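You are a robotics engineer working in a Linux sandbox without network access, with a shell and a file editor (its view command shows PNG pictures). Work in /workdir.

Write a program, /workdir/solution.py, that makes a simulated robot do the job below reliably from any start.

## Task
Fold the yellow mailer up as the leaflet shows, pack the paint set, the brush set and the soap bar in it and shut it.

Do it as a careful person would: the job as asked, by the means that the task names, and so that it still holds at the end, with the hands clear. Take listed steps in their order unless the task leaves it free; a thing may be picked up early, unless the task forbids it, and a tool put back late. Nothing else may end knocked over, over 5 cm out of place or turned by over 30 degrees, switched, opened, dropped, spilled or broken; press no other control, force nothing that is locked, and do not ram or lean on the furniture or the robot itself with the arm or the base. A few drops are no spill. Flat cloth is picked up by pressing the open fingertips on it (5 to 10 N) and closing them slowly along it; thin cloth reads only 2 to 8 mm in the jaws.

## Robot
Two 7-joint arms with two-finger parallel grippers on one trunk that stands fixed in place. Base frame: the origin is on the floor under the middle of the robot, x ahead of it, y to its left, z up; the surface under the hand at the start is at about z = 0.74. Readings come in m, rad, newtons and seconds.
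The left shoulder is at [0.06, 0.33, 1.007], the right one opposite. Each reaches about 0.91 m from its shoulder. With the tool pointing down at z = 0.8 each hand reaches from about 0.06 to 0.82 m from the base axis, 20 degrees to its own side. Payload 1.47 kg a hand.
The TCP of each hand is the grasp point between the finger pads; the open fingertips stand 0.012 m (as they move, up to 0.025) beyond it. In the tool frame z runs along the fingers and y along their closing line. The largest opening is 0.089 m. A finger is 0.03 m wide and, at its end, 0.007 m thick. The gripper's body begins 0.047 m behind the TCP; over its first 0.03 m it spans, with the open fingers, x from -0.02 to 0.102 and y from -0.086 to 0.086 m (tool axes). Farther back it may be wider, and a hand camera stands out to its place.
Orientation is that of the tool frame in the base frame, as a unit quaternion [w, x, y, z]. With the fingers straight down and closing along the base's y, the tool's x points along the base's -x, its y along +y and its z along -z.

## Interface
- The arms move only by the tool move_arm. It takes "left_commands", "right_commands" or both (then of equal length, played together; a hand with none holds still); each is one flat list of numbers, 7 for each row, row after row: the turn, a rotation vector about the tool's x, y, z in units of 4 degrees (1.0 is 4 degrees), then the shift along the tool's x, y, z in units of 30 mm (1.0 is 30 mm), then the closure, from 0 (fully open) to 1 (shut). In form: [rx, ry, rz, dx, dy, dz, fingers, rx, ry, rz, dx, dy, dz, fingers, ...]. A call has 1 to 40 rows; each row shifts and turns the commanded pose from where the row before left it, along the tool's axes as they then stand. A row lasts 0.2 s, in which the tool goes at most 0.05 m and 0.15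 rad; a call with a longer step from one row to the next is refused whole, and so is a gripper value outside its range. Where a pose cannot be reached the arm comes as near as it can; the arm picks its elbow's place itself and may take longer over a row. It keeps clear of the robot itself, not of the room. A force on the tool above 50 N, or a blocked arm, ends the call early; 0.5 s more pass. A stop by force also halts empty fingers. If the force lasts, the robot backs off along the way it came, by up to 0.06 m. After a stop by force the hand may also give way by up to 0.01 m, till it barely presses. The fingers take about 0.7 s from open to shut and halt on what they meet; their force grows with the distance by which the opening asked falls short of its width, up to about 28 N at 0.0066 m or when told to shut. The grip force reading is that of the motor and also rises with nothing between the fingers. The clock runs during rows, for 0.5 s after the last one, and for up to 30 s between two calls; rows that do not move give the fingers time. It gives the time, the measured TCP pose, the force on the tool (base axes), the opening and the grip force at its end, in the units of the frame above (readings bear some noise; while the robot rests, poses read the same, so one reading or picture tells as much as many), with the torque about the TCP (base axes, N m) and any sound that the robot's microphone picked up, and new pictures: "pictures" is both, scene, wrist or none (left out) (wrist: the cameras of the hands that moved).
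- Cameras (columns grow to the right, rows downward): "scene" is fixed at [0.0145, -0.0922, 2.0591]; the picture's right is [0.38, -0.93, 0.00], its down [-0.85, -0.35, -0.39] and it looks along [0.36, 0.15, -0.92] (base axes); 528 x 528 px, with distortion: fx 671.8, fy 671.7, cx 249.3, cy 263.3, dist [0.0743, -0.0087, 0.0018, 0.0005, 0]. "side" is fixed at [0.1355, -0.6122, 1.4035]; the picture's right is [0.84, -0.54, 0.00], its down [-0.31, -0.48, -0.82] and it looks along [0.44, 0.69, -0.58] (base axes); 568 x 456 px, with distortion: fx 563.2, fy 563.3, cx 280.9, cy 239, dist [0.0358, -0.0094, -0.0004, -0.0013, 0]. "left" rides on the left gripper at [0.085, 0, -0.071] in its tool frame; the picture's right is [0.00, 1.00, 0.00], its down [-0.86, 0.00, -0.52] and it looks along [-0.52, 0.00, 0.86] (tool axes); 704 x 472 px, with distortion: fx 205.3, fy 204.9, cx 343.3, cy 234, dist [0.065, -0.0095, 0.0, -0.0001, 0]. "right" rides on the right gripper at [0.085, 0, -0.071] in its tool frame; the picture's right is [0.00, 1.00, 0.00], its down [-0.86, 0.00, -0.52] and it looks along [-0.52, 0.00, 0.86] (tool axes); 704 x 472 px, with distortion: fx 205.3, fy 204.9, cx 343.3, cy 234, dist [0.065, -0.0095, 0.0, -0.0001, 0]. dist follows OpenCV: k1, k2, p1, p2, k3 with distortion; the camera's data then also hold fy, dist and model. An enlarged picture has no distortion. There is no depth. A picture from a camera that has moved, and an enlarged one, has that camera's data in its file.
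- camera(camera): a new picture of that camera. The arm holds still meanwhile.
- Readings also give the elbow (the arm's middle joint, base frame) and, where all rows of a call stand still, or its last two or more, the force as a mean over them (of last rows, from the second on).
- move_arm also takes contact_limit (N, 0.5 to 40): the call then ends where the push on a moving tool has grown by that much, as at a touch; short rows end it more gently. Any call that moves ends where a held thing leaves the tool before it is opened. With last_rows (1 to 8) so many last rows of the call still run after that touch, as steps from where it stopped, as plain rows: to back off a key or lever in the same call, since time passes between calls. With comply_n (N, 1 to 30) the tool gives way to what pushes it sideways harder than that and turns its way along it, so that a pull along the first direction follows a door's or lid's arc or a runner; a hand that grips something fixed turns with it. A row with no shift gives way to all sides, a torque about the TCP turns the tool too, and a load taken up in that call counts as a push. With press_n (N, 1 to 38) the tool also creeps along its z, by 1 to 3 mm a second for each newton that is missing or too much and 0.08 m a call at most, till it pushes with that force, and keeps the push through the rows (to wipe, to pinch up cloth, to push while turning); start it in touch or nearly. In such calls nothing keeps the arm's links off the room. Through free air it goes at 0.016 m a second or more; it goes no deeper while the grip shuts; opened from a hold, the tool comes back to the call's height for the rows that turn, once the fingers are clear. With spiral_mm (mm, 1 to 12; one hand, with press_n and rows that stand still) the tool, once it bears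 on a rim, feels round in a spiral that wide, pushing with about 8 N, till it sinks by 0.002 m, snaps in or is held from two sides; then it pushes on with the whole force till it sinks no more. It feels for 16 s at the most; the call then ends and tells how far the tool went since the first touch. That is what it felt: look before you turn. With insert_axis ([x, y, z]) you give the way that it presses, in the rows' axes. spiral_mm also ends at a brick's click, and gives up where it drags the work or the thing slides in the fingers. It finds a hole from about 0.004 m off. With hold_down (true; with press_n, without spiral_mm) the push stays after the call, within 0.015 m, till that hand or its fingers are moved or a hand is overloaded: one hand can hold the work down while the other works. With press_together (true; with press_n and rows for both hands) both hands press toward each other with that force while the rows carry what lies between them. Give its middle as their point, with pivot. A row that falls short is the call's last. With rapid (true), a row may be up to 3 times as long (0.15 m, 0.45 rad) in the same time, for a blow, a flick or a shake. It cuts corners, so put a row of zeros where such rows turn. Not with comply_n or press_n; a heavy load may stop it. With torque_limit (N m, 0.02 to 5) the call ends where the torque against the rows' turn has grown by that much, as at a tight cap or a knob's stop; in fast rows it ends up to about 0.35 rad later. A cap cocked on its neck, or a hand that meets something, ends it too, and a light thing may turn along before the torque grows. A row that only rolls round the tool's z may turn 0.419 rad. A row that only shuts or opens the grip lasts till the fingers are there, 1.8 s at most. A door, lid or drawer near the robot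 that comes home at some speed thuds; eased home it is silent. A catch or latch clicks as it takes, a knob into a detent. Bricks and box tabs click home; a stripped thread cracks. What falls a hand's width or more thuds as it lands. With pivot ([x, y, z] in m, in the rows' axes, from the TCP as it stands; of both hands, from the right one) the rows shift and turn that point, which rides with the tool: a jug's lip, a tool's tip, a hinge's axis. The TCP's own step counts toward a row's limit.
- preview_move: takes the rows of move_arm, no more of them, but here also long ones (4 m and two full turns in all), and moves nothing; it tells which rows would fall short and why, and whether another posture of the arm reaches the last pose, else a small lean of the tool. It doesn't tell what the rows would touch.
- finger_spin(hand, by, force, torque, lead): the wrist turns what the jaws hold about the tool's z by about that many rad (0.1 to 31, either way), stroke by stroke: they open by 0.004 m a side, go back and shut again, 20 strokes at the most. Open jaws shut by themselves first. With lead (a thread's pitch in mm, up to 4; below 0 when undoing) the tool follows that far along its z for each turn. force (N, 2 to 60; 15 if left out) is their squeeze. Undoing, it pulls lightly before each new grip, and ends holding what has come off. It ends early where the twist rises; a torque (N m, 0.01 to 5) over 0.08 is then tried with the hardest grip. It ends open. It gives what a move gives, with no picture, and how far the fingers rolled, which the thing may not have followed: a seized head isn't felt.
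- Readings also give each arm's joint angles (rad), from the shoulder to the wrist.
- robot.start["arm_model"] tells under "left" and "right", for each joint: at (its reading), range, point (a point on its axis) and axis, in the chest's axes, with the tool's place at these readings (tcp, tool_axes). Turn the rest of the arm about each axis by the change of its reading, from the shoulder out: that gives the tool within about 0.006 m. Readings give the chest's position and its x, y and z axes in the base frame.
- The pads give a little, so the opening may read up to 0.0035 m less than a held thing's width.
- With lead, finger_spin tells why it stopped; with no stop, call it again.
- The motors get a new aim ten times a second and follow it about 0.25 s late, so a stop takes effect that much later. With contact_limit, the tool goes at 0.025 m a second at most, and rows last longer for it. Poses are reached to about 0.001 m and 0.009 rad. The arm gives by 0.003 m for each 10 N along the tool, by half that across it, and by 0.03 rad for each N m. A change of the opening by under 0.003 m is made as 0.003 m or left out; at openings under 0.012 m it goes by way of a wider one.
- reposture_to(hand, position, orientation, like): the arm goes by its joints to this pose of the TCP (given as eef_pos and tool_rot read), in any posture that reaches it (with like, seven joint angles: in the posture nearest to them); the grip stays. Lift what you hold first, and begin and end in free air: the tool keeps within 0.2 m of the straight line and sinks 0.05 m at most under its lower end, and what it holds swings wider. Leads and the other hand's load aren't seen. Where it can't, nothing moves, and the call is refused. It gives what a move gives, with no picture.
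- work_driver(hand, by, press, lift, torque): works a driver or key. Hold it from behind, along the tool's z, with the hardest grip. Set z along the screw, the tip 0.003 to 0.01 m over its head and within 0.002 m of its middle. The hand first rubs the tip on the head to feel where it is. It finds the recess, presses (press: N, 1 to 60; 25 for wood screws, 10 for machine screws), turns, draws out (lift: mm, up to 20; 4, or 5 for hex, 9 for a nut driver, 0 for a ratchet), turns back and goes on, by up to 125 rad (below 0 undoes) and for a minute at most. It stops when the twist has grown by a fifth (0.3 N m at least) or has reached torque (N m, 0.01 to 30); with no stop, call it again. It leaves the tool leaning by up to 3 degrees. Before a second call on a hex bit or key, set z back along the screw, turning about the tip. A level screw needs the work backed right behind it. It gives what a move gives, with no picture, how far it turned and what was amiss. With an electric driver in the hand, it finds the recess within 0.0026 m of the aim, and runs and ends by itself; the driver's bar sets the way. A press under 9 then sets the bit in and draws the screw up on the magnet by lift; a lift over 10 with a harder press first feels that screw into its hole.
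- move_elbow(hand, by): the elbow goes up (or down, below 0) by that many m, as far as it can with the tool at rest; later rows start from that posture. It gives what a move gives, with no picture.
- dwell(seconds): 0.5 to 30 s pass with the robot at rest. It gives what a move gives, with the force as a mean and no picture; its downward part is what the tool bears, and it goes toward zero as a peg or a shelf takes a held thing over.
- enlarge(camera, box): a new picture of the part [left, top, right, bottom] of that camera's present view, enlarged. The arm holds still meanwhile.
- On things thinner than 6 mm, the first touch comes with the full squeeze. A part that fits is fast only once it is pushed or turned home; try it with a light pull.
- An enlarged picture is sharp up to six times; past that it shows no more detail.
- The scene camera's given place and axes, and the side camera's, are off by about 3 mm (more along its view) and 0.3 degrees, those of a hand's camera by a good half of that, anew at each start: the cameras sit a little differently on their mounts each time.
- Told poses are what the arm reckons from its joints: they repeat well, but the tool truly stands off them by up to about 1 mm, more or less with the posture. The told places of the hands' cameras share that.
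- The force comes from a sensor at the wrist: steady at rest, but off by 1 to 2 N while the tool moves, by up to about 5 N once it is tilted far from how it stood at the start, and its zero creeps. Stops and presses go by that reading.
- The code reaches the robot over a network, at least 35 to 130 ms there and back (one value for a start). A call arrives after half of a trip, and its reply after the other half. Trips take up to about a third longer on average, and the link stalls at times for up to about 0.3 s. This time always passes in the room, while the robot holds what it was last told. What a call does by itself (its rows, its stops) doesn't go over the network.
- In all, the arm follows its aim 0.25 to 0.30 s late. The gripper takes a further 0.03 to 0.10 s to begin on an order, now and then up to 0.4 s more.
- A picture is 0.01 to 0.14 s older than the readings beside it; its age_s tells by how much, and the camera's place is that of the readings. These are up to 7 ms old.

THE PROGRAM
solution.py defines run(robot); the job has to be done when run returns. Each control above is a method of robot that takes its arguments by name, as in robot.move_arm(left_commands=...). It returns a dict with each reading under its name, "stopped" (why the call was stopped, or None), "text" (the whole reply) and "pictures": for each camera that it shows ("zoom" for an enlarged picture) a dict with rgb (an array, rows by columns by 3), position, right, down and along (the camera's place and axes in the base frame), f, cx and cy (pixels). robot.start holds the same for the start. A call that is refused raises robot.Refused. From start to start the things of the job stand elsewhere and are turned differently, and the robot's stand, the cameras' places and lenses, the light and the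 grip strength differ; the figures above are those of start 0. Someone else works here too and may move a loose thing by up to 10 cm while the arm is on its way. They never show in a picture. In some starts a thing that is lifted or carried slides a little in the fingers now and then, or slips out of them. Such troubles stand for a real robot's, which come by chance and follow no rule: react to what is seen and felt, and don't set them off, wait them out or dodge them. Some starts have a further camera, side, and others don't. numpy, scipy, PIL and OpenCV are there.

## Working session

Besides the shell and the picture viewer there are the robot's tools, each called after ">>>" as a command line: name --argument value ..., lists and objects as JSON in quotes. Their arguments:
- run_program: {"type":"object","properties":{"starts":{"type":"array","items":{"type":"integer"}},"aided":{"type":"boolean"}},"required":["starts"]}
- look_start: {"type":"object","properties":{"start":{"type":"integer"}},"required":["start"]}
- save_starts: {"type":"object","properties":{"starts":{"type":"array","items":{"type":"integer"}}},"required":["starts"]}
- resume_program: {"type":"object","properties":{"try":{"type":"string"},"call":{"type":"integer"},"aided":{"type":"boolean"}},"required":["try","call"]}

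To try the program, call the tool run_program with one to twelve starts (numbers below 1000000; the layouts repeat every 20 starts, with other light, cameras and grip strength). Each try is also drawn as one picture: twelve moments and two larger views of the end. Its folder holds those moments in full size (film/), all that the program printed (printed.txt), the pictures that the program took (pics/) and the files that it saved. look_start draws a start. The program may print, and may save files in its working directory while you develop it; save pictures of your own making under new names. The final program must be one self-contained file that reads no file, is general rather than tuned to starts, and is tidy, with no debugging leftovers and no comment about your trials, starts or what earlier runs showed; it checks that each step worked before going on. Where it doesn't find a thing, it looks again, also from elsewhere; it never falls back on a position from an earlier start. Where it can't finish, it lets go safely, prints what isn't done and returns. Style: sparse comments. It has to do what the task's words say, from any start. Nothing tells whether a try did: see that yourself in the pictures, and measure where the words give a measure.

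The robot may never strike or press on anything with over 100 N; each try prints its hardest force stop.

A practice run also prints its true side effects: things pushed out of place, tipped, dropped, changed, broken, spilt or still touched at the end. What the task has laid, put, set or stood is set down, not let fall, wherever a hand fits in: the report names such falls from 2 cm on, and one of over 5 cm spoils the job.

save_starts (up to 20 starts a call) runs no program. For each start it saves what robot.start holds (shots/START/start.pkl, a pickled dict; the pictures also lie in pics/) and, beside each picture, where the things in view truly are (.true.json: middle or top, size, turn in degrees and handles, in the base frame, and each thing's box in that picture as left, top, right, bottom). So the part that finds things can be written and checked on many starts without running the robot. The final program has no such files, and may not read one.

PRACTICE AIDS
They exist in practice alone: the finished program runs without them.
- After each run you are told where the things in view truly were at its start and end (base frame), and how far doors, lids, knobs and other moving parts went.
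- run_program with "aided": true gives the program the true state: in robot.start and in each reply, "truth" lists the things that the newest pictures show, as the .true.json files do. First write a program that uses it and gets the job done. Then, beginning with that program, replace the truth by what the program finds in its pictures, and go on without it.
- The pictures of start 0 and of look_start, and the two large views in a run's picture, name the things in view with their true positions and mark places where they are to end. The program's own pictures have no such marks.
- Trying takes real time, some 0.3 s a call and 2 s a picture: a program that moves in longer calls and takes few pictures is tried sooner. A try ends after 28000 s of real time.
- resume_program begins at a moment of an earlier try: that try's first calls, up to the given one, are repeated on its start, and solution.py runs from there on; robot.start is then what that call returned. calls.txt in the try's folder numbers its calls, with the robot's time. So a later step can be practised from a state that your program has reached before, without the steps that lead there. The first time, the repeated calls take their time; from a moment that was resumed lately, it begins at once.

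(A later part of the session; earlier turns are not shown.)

View /workdir/runs/036_start0/film.png

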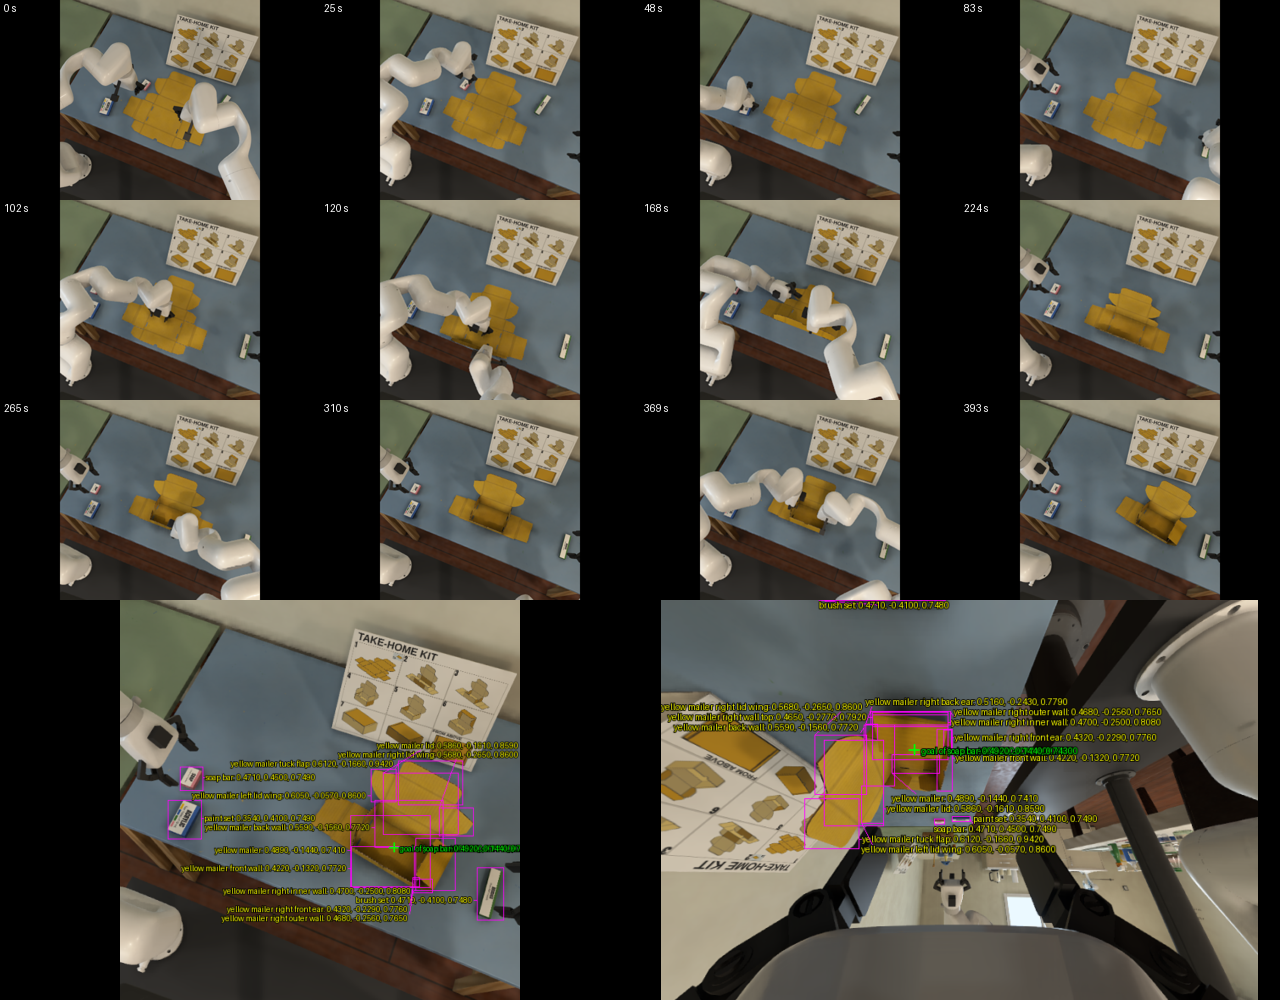

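```bash
cd /workdir && for r in 028 029; do echo "## $r"; awk '/^def trial/,0' runs/${r}_start0/solution.py | cut -c1-220; cut -c1-170 runs/${r}_start0/printed.txt | grep -v '^    clock' | tail -22; done; cut -c1-170 runs/030_start0/printed.txt | grep -v '^    clock'| head -24
```

```text
## 028
def trial(A):
    leave(A, 'left')
    box = truth(A, 'paddled', 'scene')
    hold_floor(A, box, 'left')
    side(A, box, 'right')
    VERB[0] = True
    A.travel('left', (box @ ear_press(1, 0)).moved(Z * 5), 90)
    truth(A, 'above', 'scene,left')
    A.go(left=[box @ ear_press(1, t) for t in np.linspace(0, 1, 6)], speed=15, rest=2)
    truth(A, 'pressed', 'scene,left')
    for a0, a1 in ((85, 125), (125, 155), (155, 180)): roll(A, box, 'right', a0, a1)
    A.go(right=A.aimed['right'].opened(0), rest=4)
    print([l for l in A.last['text'].split('\n') if 'sound' in l or 'click' in l])
    truth(A, 'pinched', 'scene,right')
    leave(A, 'right', 90)
    truth(A, 'free', 'side,right,scene')
== paddled #3 [423.  18.   1.] 0.0 0 bw:68 fw:80 lbe:78 lfe:82 liw:1 llw:1 low:0 lwt:1 lid:-0 rfe:82 riw:1
[]
== roll85 #11 [423.  18.   1.] 0.0 0 bw:68 fw:78 lbe:78 lfe:82 low:0 lwt:1 rbe:104 rfe:106 riw:35 row:93 rwt:44
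 #12 t310 l [427.9 113.   72.9] e[-0.2 -0.1 -0.1] a0.2 F[-0.2 -0.1 -0.2] T[ 0.2 -0.4  0. ] g58.1 
== above #14 [424.  18.   1.] 0.0 0 fw:78 lbe:78 lfe:82 llw:1 low:0 lwt:1 rbe:103 rfe:104 riw:35 row:93 rwt:44
 #15 t313 l [424.4 111.7  54.9] e[ 1.2 -1.3  2.9] a0.4 F[-0.1  0.5  6. ] T[ 0.5 -0.4  0.3] g27.2 
== pressed #17 [424.  18.   1.] 0.0 0 lbe:78 lfe:83 llw:1 low:0 lwt:1 rbe:100 rfe:101 riw:35 rlw:1 row:92 rwt:47
 #18 t316 r [418.1 -54.6  37.3] e[1.  0.7 1.1] a0.4 F[-0.5 -0.1  1.4] T[ 1.  -0.4 -0.1] g51.3 
[]
== roll125 #20 [424.  18.   1.] 0.0 0 fw:84 lbe:77 lfe:82 llw:1 low:0 lwt:1 rbe:89 rfe:89 riw:35 row:88 rwt:86
 #21 t317 r [418.1 -62.7  24.1] e[1.1 0.5 0.5] a0.4 F[-0.9  1.4  1.8] T[ 0.4 -0.2  0.2] g32.0 
[]
== roll155 #23 [424.  17.   1.] 0.0 0 fw:84 lbe:76 lfe:81 llw:1 low:0 lwt:1 rbe:90 rfe:90 riw:60 row:89 rwt:90
 #24 t319 r [418.1 -67.6  23.5] e[1.  3.5 5.3] a1.3 F[-4.2  2.9 11.2] T[ 4.6  0.7 -0.1] g21.1 
[]
== roll180 #26 [424.  17.   1.] 0.0 0 fw:85 lbe:76 lfe:80 llw:1 low:0 lwt:1 rbe:89 rfe:89 riw:74 row:89 rwt:90
 #27 t320 r [418.2 -67.6  23.5] e[1.1 3.4 5.9] a1.4 F[-4.2  2.9 11.3] T[4.5 0.3 0. ] g20.7 
[]
== pinched #29 [424.  17.   1.] 0.0 0 fw:85 lbe:76 lfe:80 llw:1 low:0 lwt:1 rbe:89 rfe:89 riw:75 row:89 rwt:89
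 #30 t323 r [417.4 -70.7  18.3] e[0.3 0.8 0. ] a0.4 F[-0.8  1.1  1. ] T[ 0.3 -0.1  0.2] g29.9 
 #31 t324 r [417.2 -71.8 108.7] e[ 0.1 -0.2  0.3] a0.2 F[-0.7 -1.  -0.3] T[ 0.  -0.5  0.3] g30.9 
== free #34 [423.  -9.  47.] 0.0 22 lbe:63 lfe:63 liw:4 llw:1 low:14 lwt:5 rbe:89 rfe:89 riw:68 row:87 rwt:75
## 029
def trial(A):
    box = flat(424, 17, 0); VERB[0] = True; k = -1
    J = lambda v, z, gap: box @ side_jaws(k, (v, z - 1.3), 0, gap)
    A.go(right=J(-27, 10, 31), speed=30, rest=1); truth(A, 'low', 'right')
    A.go(right=J(-22, 11, 24), speed=30, rest=1); truth(A, 'low2', 'right')
    A.go(right=J(-9, 11, 10), speed=10, rest=3); print(snd(A), A.last['right_grip_force']); truth(A, 'pinch', 'right')
    A.go(right=J(-4, 11, 0), speed=10, rest=3); print(snd(A), A.last['right_grip_force']); truth(A, 'pinch0', 'right')
    A.go(right=J(-4, 15, 0), speed=10, rest=3); print(snd(A)); truth(A, 'lift', 'right')
    A.go(right=J(-4, 7, 0), speed=10, rest=3); print(snd(A)); truth(A, 'down', 'right')
    A.go(right=J(-25, 11, 32), speed=20, rest=3); print(snd(A)); truth(A, 'open', 'right')
    print(A.last['text'])
 #1 t319 r [418.  -64.2   9.9] e[ 0.   0.3 -0.2] a0.2 F[-0.3  0.8  1.5] T[ 0.6 -0.3  0.2] g32.0 
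== low #2 [424.  17.   1.] 0.0 0 fw:84 lbe:76 lfe:80 llw:1 low:0 lwt:1 rbe:90 rfe:90 riw:69 row:89 rwt:91
 #3 t320 r [417.3 -65.9  10.6] e[-0.8  0.2 -0.4] a0.3 F[-0.6  1.4 -0.2] T[ 0.7 -0.8  0. ] g25.5 
== low2 #4 [424.  16.   2.] 0.0 0 fw:85 lbe:75 lfe:80 llw:1 low:0 lwt:1 rbe:89 rfe:89 riw:72 row:89 rwt:91
 #5 t322 r [417.7 -72.4  11. ] e[-0.3 -0.4  0. ] a0.2 F[-0.1 -1.6  0. ] T[ 0.6 -0.2  0. ] g10.9 
[] 6.5
== pinch #6 [424.  17.   2.] 0.0 0 fw:86 lbe:74 lfe:79 llw:1 low:0 lwt:1 rbe:90 rfe:90 riw:109 row:90 rwt:70
 #7 t324 r [417.7 -72.5  10.9] e[-0.3 -0.5  0.4] a0.1 F[-0.7 -1.5  2.4] T[0.1 0.2 0. ] g9.2 
[] 21.8
== pinch0 #8 [424.  17.   1.] 0.0 0 fw:86 lbe:75 lfe:80 llw:1 low:0 lwt:1 rbe:90 rfe:90 riw:110 row:90 rwt:70
 #9 t325 r [417.7 -72.5  13.3] e[-0.3 -0.3 -1.2] a0.5 F[-0.6 -1.  -1.7] T[-1.4 -2.7 -0.6] g9.2 
[]
== lift #10 [424.  17.   3.] 0.0 1 fw:86 lbe:75 lfe:80 llw:1 low:1 lwt:1 rbe:90 rfe:90 riw:110 row:90 rwt:70
 #11 t327 r [418.  -72.5  10.8] e[ 0.  -0.5  4.3] a0.1 F[-5.1 -3.8 12.2] T[-0.8  0.6  0.6] g9.2 
[]
== down #12 [424.  17.   1.] 0.0 0 fw:86 lbe:75 lfe:80 llw:1 low:1 lwt:1 rbe:90 rfe:90 riw:110 row:90 rwt:70
 #13 t329 r [418.1 -67.   10.2] e[ 0.1  0.  -0.8] a0.0 F[-0.4 -0.1 -0.4] T[ 0.2 -0.5  0. ] g32.3 
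[]
== open #14 [424.  17.   1.] 0.0 0 fw:86 lbe:75 lfe:80 llw:1 low:1 lwt:1 rbe:90 rfe:90 riw:107 row:90 rwt:72
taken
 #1 t331 r [417.2 -66.3  81. ] e[-1.   1.1  0.6] a0.0 F[-0.2 -0.2 -0.3] T[ 0.3 -0.2 -0.1] g32.3 
== out #2 [424.  17.   1.] 0.0 0 lbe:75 lfe:80 llw:1 low:1 lwt:1 lid:-0 rfe:90 riw:106 rlw:1 row:90 rwt:73
 #3 t332 l [422.5 111.8 112.1] e[-0.3 -0.6 -1.2] a0.1 F[-0.3 -0.3 -0.6] T[ 0.6 -0.4 -0.2] g27.2 
 #4 t334 l [400.6 290.1 168.9] e[ 0.7  0.1 -1.1] a0.2 F[-0.2 -0.3 -0.4] T[ 0.3 -0.4  0. ] g0.0 
== holder off #6 [424.  17.   1.] 0.0 0 bw:86 fw:85 lbe:74 lfe:79 lid:-0 rfe:90 riw:106 rlw:1 row:90 rwt:73 tf:0
 #7 t335 r [419.4 -71.4  80.4] e[-0.6  0.6  0.4] a0.0 F[-0.2  0.1 -0.1] T[-0.2 -0.3  0. ] g0.0 
 #8 t337 r [420.  -71.3  67.4] e[0.  0.7 1.4] a0.0 F[-1.   0.1  2.6] T[ 0.3 -0.6  0.1] g0.0 
[] []
== z66 #9 [424.  18.   1.] 0.0 0 bw:84 fw:84 lbe:74 lfe:79 lid:-0 rfe:90 riw:103 rlw:1 row:90 rwt:76 tf:0
 #10 t338 r [419.6 -70.8  66.8] e[-0.4  1.2  4.8] a0.2 F[-2.2 -0.6  9.8] T[ 0.3 -0.1  0.1] g0.0 
[] []
== z62 #11 [424.  18.   1.] 0.0 0 bw:84 fw:84 lbe:74 lfe:79 lid:-0 rfe:90 riw:99 rlw:1 row:90 rwt:80 tf:0
 #12 t340 r [419.8 -70.   66.1] e[-0.2  1.9  8.1] a0.2 F[-6.  -0.3 17.9] T[ 0.1  1.1 -0.1] g0.0 
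[] []
== z58 #13 [424.  18.   1.] 0.0 0 bw:88 fw:88 lbe:74 lfe:79 lid:-0 rfe:90 riw:94 rlw:1 row:90 rwt:85 tf:0
 #14 t341 r [419.8 -69.6  65.4] e[-0.2  2.3 11.4] a0.2 F[-9.5 -1.5 26. ] T[-0.1  1.7 -0.1] g0.0 
[] []
== z54 #15 [424.  18.   1.] 0.0 0 bw:88 fw:88 lbe:74 lfe:79 lid:-0 rfe:90 riw:89 rlw:1 row:90 rwt:92 tf:0
 #16 t342 r [419.1 -71.5 119.9] e[-0.9  0.5 -0.1] a0.1 F[-0.2 -0.2  0. ] T[ 0.2 -0.3  0. ] g0.0 
clock: 342.2
left_eef_pos: [0.4009, 0.2901, 0.9333]
left_tool_rot: [-0.002, 0.708, 0.706, -0.001]
left_ft_force: [-0.3, -0.3, 0.0]
left_torque: [0.04, -0.04, -0.01]
```

```bash
cd /workdir && wc -l src/*.py
```

```text
  244 src/core.py
   67 src/dev.py
  131 src/fold.py
  380 src/job.py
  272 src/sight.py
 1094 total
```

```bash
cd /workdir && cat src/core.py src/fold.py
```

```text
import re

import cv2
import numpy as np
from scipy.spatial import cKDTree
from scipy.spatial.transform import Rotation

# Lengths are in mm and angles in degrees; the origin lies on the table top, under the base frame's z axis.
TABLE = np.array([0.0, 0.0, 0.74])
OPEN = 88.7
CARD = 2.6
HIGH = 265
X, Y, Z = np.eye(3)
DOWN = np.diag([-1.0, 1.0, -1.0])
SIDE = {"left": 1, "right": -1}
SHOULDER = {hand: np.array([60.0, 330 * k, 267]) for hand, k in SIDE.items()}
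OTHER = {"left": "right", "right": "left"}


class Trouble(Exception):
    pass


def vec(*a):
    return np.array(a, float)


def unit(v):
    return v / np.linalg.norm(v)


def sin(a):
    return np.sin(np.radians(a))


def cos(a):
    return np.cos(np.radians(a))


def bearing(v):
    return np.degrees(np.arctan2(v[1], v[0]))


def wrap(a, period=360):
    return (a + period / 2) % period - period / 2


def turn(axis, angle):
    return Rotation.from_rotvec(unit(axis) * np.radians(angle)).as_matrix()


def steps(a, b, size):
    return np.linspace(a, b, max(1, int(np.ceil(abs(b - a) / size))) + 1)[1:]


def aim(along, camera):
    """Tool axes with the fingers pointing along one direction and the camera toward another."""
    z = unit(along)
    x = unit(camera - z * (camera @ z))
    return np.column_stack([x, np.cross(z, x), z])


def swing(along):
    axis = np.cross(-Z, along)
    size = np.linalg.norm(axis)
    return turn(axis, np.degrees(np.arctan2(size, -along[2]))) if size > 1e-9 else np.eye(3)


def finger_reach(gap):
    return np.sqrt(55 ** 2 - (max(gap, 0) / 2 - 8.9) ** 2) - 30


class Pose:
    """A frame; for a hand, the point between its fingertips and the opening."""

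    def __init__(self, p, R=np.eye(3), gap=None):
        self.p, self.R, self.gap = np.array(p, float), R, gap

    def __matmul__(self, other):
        if isinstance(other, Pose):
            return Pose(self.p + self.R @ other.p, self.R @ other.R, other.gap)
        return np.asarray(other, float) @ self.R.T + self.p

    def inverse(self):
        return Pose(-self.R.T @ self.p, self.R.T)

    def moved(self, by):
        return Pose(self.p + by, self.R, self.gap)

    def back(self, by):
        return self.moved(-by * self.R[:, 2])

    def opened(self, gap):
        return Pose(self.p, self.R, gap)

    def tcp(self):
        return self.p - self.R[:, 2] * finger_reach(self.gap)

    @property
    def heading(self):
        return bearing(self.R[:, 0])


def about(point, axis, angle):
    R = turn(axis, angle)
    return Pose(point - R @ point, R)


def flat(x, y, heading):
    return Pose([x, y, 0], turn(Z, heading))


def between(a, b, part):
    return flat(*(a.p + (b.p - a.p) * part)[:2], a.heading + wrap(b.heading - a.heading) * part)


def apart(a, b):
    """How far two places differ, a degree counting as 2 mm."""
    return np.linalg.norm((a.p - b.p)[:2]) + 2 * abs(wrap(a.heading - b.heading))


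def need(condition, otherwise):
    if not condition:
        raise Trouble(otherwise)


class Arms:
    def __init__(self, robot):
        self.robot = robot
        self.last = dict(robot.start)
        self.aimed = {h: self.pose(h) for h in SIDE}
        self.holding = set()

    def pose(self, hand):
        w, x, y, z = self.last[hand + "_tool_rot"]
        R = Rotation.from_quat([x, y, z, w]).as_matrix()
        gap = min(self.gap(hand), OPEN)
        return Pose((self.last[hand + "_eef_pos"] - TABLE) * 1e3 + R[:, 2] * finger_reach(gap), R, gap)

    def gap(self, hand):
        return self.last[hand + "_finger_gap"] * 1e3

    def force(self, hand):
        return np.array(self.last[hand + "_ft_force"])

    def call(self, name, **arguments):
        reply = getattr(self.robot, name)(**arguments)
        self.last.update(reply)
        return reply

    def go(self, speed=200, spin=40, rest=0, options=None, **paths):
        """Runs the hands through lists of poses together; returns why it was stopped, if it was."""
        paths = {h: p if isinstance(p, list) else [p] for h, p in paths.items()}
        trail = {h: [self.aimed[h]] for h in paths}
        for i in range(max(map(len, paths.values()))):
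            legs, count = {}, 1
            for h, path in paths.items():
                a, b = trail[h][-1], path[min(i, len(path) - 1)]
                b = b.opened(a.gap) if b.gap is None else b
                legs[h] = a, b, Rotation.from_matrix(a.R.T @ b.R).as_rotvec()
                angle = np.linalg.norm(legs[h][2])
                way = np.linalg.norm(b.tcp() - a.tcp())
                count = max(count, int(np.ceil(max(way / speed, np.degrees(angle) / spin) * 5 - 1e-6)))
            for h, (a, b, rv) in legs.items():
                for t in np.arange(1, count + 1) / count:
                    R = a.R @ Rotation.from_rotvec(rv * t).as_matrix()
                    trail[h].append(Pose(a.p + (b.p - a.p) * t, R, a.gap + (b.gap - a.gap) * t))
        for poses in trail.values():
            poses += poses[-1:] * rest
        done, total = 0, len(poses) - 1
        while done < total:
            part = {h: [self.aimed[h]] + t[done + 1:done + 41] for h, t in trail.items()}
            rows = {h + "_commands": [x for a, b in zip(t, t[1:]) for x in self.row(a, b)] for h, t in part.items()}
            reply = self.call("move_arm", **rows, **(options or {}))
            stopped = reply["stopped"]
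            for h, t in part.items():
                self.aimed[h] = t[-1]
            self.log(paths, stopped)
            for h, t in part.items():
                if not stopped and h + " hand out of reach" in reply["text"] and self.strayed(h):
                    self.aimed[h] = self.pose(h).opened(t[-1].gap)
                    raise Trouble(f"the {h} hand fell short")
            if not stopped:
                done += 40
                continue
            for h in part:
                self.aimed[h] = self.pose(h)
            lost = re.search(r"row (\d+) \((\w+) hand\): the held thing left", stopped)
            if not lost and options and "contact_limit" in options and "passed its limit" not in stopped:
                return stopped
            if not lost or lost[2] in self.holding:
                raise Trouble(stopped)
            # Resting fingers that come off the card also count as a lost hold.
            done += int(lost[1]) - 1
            for h, t in trail.items():
                t[done] = self.aimed[h]
        return None

    def strayed(self, hand, by=4):
        aimed, pose = self.aimed[hand], self.pose(hand)
        angle = np.degrees(Rotation.from_matrix(aimed.R.T @ pose.R).magnitude())
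        return max(np.linalg.norm(aimed.tcp() - pose.tcp()), 2 * angle) > by + np.linalg.norm(self.force(hand)) / 2

    def log(self, hands, stopped):
        pass

    @staticmethod
    def row(a, b):
        rv = np.degrees(Rotation.from_matrix(a.R.T @ b.R).as_rotvec()) / 4
        shift = a.R.T @ (b.tcp() - a.tcp()) / 30
        return [float(x) for x in (*rv, *shift, np.clip(1 - b.gap / OPEN, 0, 1))]

    @staticmethod
    def roll_of(hand, pose, wrist=0.0):
        """The roll about the fingers, counted so that the last joint is near the given angle."""
        roll = bearing(-(swing(pose.R[:, 2]).T @ pose.R)[:, 0])
        middle = bearing(pose.back(270).p - SHOULDER[hand]) + (178 + np.degrees(wrist)) * SIDE[hand]
        return middle + wrap(roll - middle)

    def route(self, hand, goal, height):
        """Poses up to a safe height, over to above the goal and down to it."""
        a = self.aimed[hand]
        goal = goal.opened(a.gap) if goal.gap is None else goal
        p, q = (vec(*t.p[:2], max(t.p[2], height)) for t in (a, goal))
        r0, r1 = self.roll_of(hand, a, self.last[hand + "_joint angles"][6]), self.roll_of(hand, goal)
        path = [Pose(p, a.R, a.gap)]
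        for t in steps(0, 1, 1 / (1 + abs(r1 - r0) // 45)):
            R = swing(unit(a.R[:, 2] * (1 - t) + goal.R[:, 2] * t)) @ turn(Z, r0 + (r1 - r0) * t) @ DOWN
            path.append(Pose(p + (q - p) * t, R, a.gap + (goal.gap - a.gap) * t))
        return path + [goal]

    def travel(self, hand, goal, height=HIGH):
        if self.strayed(hand, 3):
            self.aimed[hand] = self.pose(hand).opened(self.aimed[hand].gap)
        return self.go(speed=240, spin=42, **{hand: self.route(hand, goal, height)})

    def reposture(self, hand, goal, like):
        goal = goal.opened(self.aimed[hand].gap)
        x, y, z, w = Rotation.from_matrix(goal.R).as_quat().tolist()
        self.call("reposture_to", hand=hand, position=(goal.tcp() / 1e3 + TABLE).tolist(), orientation=[w, x, y, z], like=like)
        self.aimed[hand] = goal

    def dwell(self, seconds):
        self.call("dwell", seconds=seconds)


FRONT = vec(-61.5, 0, CARD / 2)
BACK = vec(61.5, 0, CARD / 2)


def front_grip(angle, v, height=33, lean=0, gap=0, side=-1):
    """A hand astride the front wall, in the mailer's frame."""
    up = -X * cos(angle) + Z * sin(angle)
    return Pose(FRONT + up * height + Y * v, aim(-up * cos(lean) - side * Y * sin(lean), side * Y), gap)


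def drag_hold(twist):
    return Pose([25, 40, CARD], turn(Z, twist) @ aim(-Z - X * 0.2, X), 70)


def scoop(angle, push):
    """The right hand's lower finger under the rim of the front wall, which overhangs the table."""
    R, gap = front_grip(65, 0).R, 80 - angle * 0.8
    rim = FRONT + 63 * (Z * sin(angle) - X * cos(angle)) - Y * 45
    return Pose(rim + R[:, 2] * 24 + (X * sin(65) + Z * cos(65)) * (gap / 2 + push), R, gap)


def hung(angle):
    """The front crease is lifted and the tuck flap stays on the table."""
    return about(FRONT, Y, angle).moved(Z * 362.5 * sin(angle))


def back_grip(angle, gap=0):
    """The left hand astride the back wall's corner, over the ear, in the mailer's frame."""
    up = X * cos(angle) + Z * sin(angle)
    return Pose(BACK + up * 57 + Y * 77, aim(-Y * cos(14) - up * sin(14), up), gap)


def pitched(angle):
    return about(vec(-61.5, 0, 0), -Y, angle)


def leading(R, toward):
    """How far the corner of the shut fingertips stands out in a direction."""
    return np.abs(toward @ R[:, :2]) @ [16, 7]


def ear_push(side, end, angle, wall=80):
    """Shut fingertips against an ear's outer face; end is -1 at the front wall and 1 at the back wall."""
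    up = end * X * cos(wall) + Z * sin(wall)
    inward = -end * X * sin(wall) + Z * cos(wall)
    along = side * Y * cos(angle) + inward * sin(angle)
    outer = side * Y * sin(angle) - inward * cos(angle)
    R = aim(-Z - side * Y * 0.8 + X * max(end, 0) * min(angle + 20, 120) / 300, side * Y)
    touch = vec(end * 61.5, side * 90.3, CARD / 2) + up * 17 + along * 45
    return Pose(touch + outer * (leading(R, outer) + CARD / 2), R, 0)


def floor_hold(side):
    return Pose([-7, 37 * side, CARD], aim(-Z - side * Y * 0.17, side * Y), 30)


def side_jaws(side, inner, lean, gap):
    """Jaws across a side wall; inner is the inner finger's tip, as (outward, up) from the floor's crease."""
    out = side * Y
    across = out * cos(lean) - Z * sin(lean)
    tip = vec(-6, 93 * side, CARD / 2) + out * inner[0] + Z * inner[1]
    return Pose(tip + across * gap / 2, aim(-out * sin(lean) - Z * cos(lean), -X), gap)


def side_raise(side, angle):
    lean = np.interp(angle, [20, 90], [50, 45])
    return side_jaws(side, (113 * cos(angle) + 7 * sin(angle), 113 * sin(angle) - 7 * cos(angle)), lean, 0)


def side_roll(side, angle):
    lean = np.interp(angle, [60, 90, 120, 150, 175], [45, 30, 15, 5, 0])
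    off = CARD / 2 + 7 * max(0, cos(angle + lean))
    inner = (-7 * sin(angle / 2) - 46 * sin(angle) + off * cos(angle), 63 + 7 * cos(angle / 2) + 46 * cos(angle) + off * sin(angle))
    outer = np.interp(angle, [60, 90, 150, 175], [10, 6, 5, 1.5])
    return side_jaws(side, inner, lean, max(0, outer - inner[0]) / cos(lean))


def ear_press(side, part):
    return Pose([5 - 5 * part, 95 * side, 68 - 16 * part], aim(-Z, side * Y), 58 - 30 * part)


def side_pinch(side, middle, gap):
    return side_jaws(side, (middle - gap / 2, 9.5), 0, gap)


LID = vec(61.5, 0, 63 + CARD / 2)


def lid_frame(angle):
    """x runs from the lid's hinge to its front, z out of its outer face; the angle is 0 upright and 90 shut."""
    along = Z * cos(angle) - X * sin(angle)
    return Pose(LID, np.column_stack([along, -Y, np.cross(along, -Y)]))


def wing_grip(side, fold, lid, gap=0):
    frame = lid_frame(lid)
    along, outer = frame.R[:, 0], frame.R[:, 2]
    out = side * Y * cos(fold) - outer * sin(fold)
    return Pose(LID + side * Y * 82.7 + along * 85 + out * 28, aim(-along * cos(11) - out * sin(11), -out), gap)


def tuck_frame(lid, fold):
    return Pose(lid_frame(lid) @ vec(119.5, 0, 0), lid_frame(lid + fold).R)


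def tuck_grip(lid, fold, gap=0):
    return tuck_frame(lid, fold) @ Pose([32, -60, 0], aim(Y, -X), gap)


def tuck_jaws(lid, fold):
    """One fingertip on the lid and the other on the tuck flap."""
    back = lid_frame(lid) @ vec(86, -48, CARD / 2)
    front = tuck_frame(lid, fold) @ vec(38, -48, CARD / 2)
    return Pose((back + front) / 2, aim(np.cross(back - front, -Y), -Y), np.linalg.norm(back - front))


def tuck_reach(lid):
    """The same jaws on their way down, the front fingertip over the tuck flap."""
    tip = lambda a: tuck_frame(a, 55) @ vec(38, 0, 0)
    return tuck_jaws(55, 55).moved(tip(lid) - tip(55))


def lid_push(lid):
    across = turn(Y, np.interp(lid, [68, 85], [-30, -8])) @ X
    return Pose(lid_frame(lid) @ vec(86, -48, CARD / 2) - across * 33, aim(np.cross(across, -Y), -Y), 66)


def rim_hold(side):
    return Pose([0, 104 * side, 62], aim(-Z - side * Y * 0.33, side * Y), OPEN)
```

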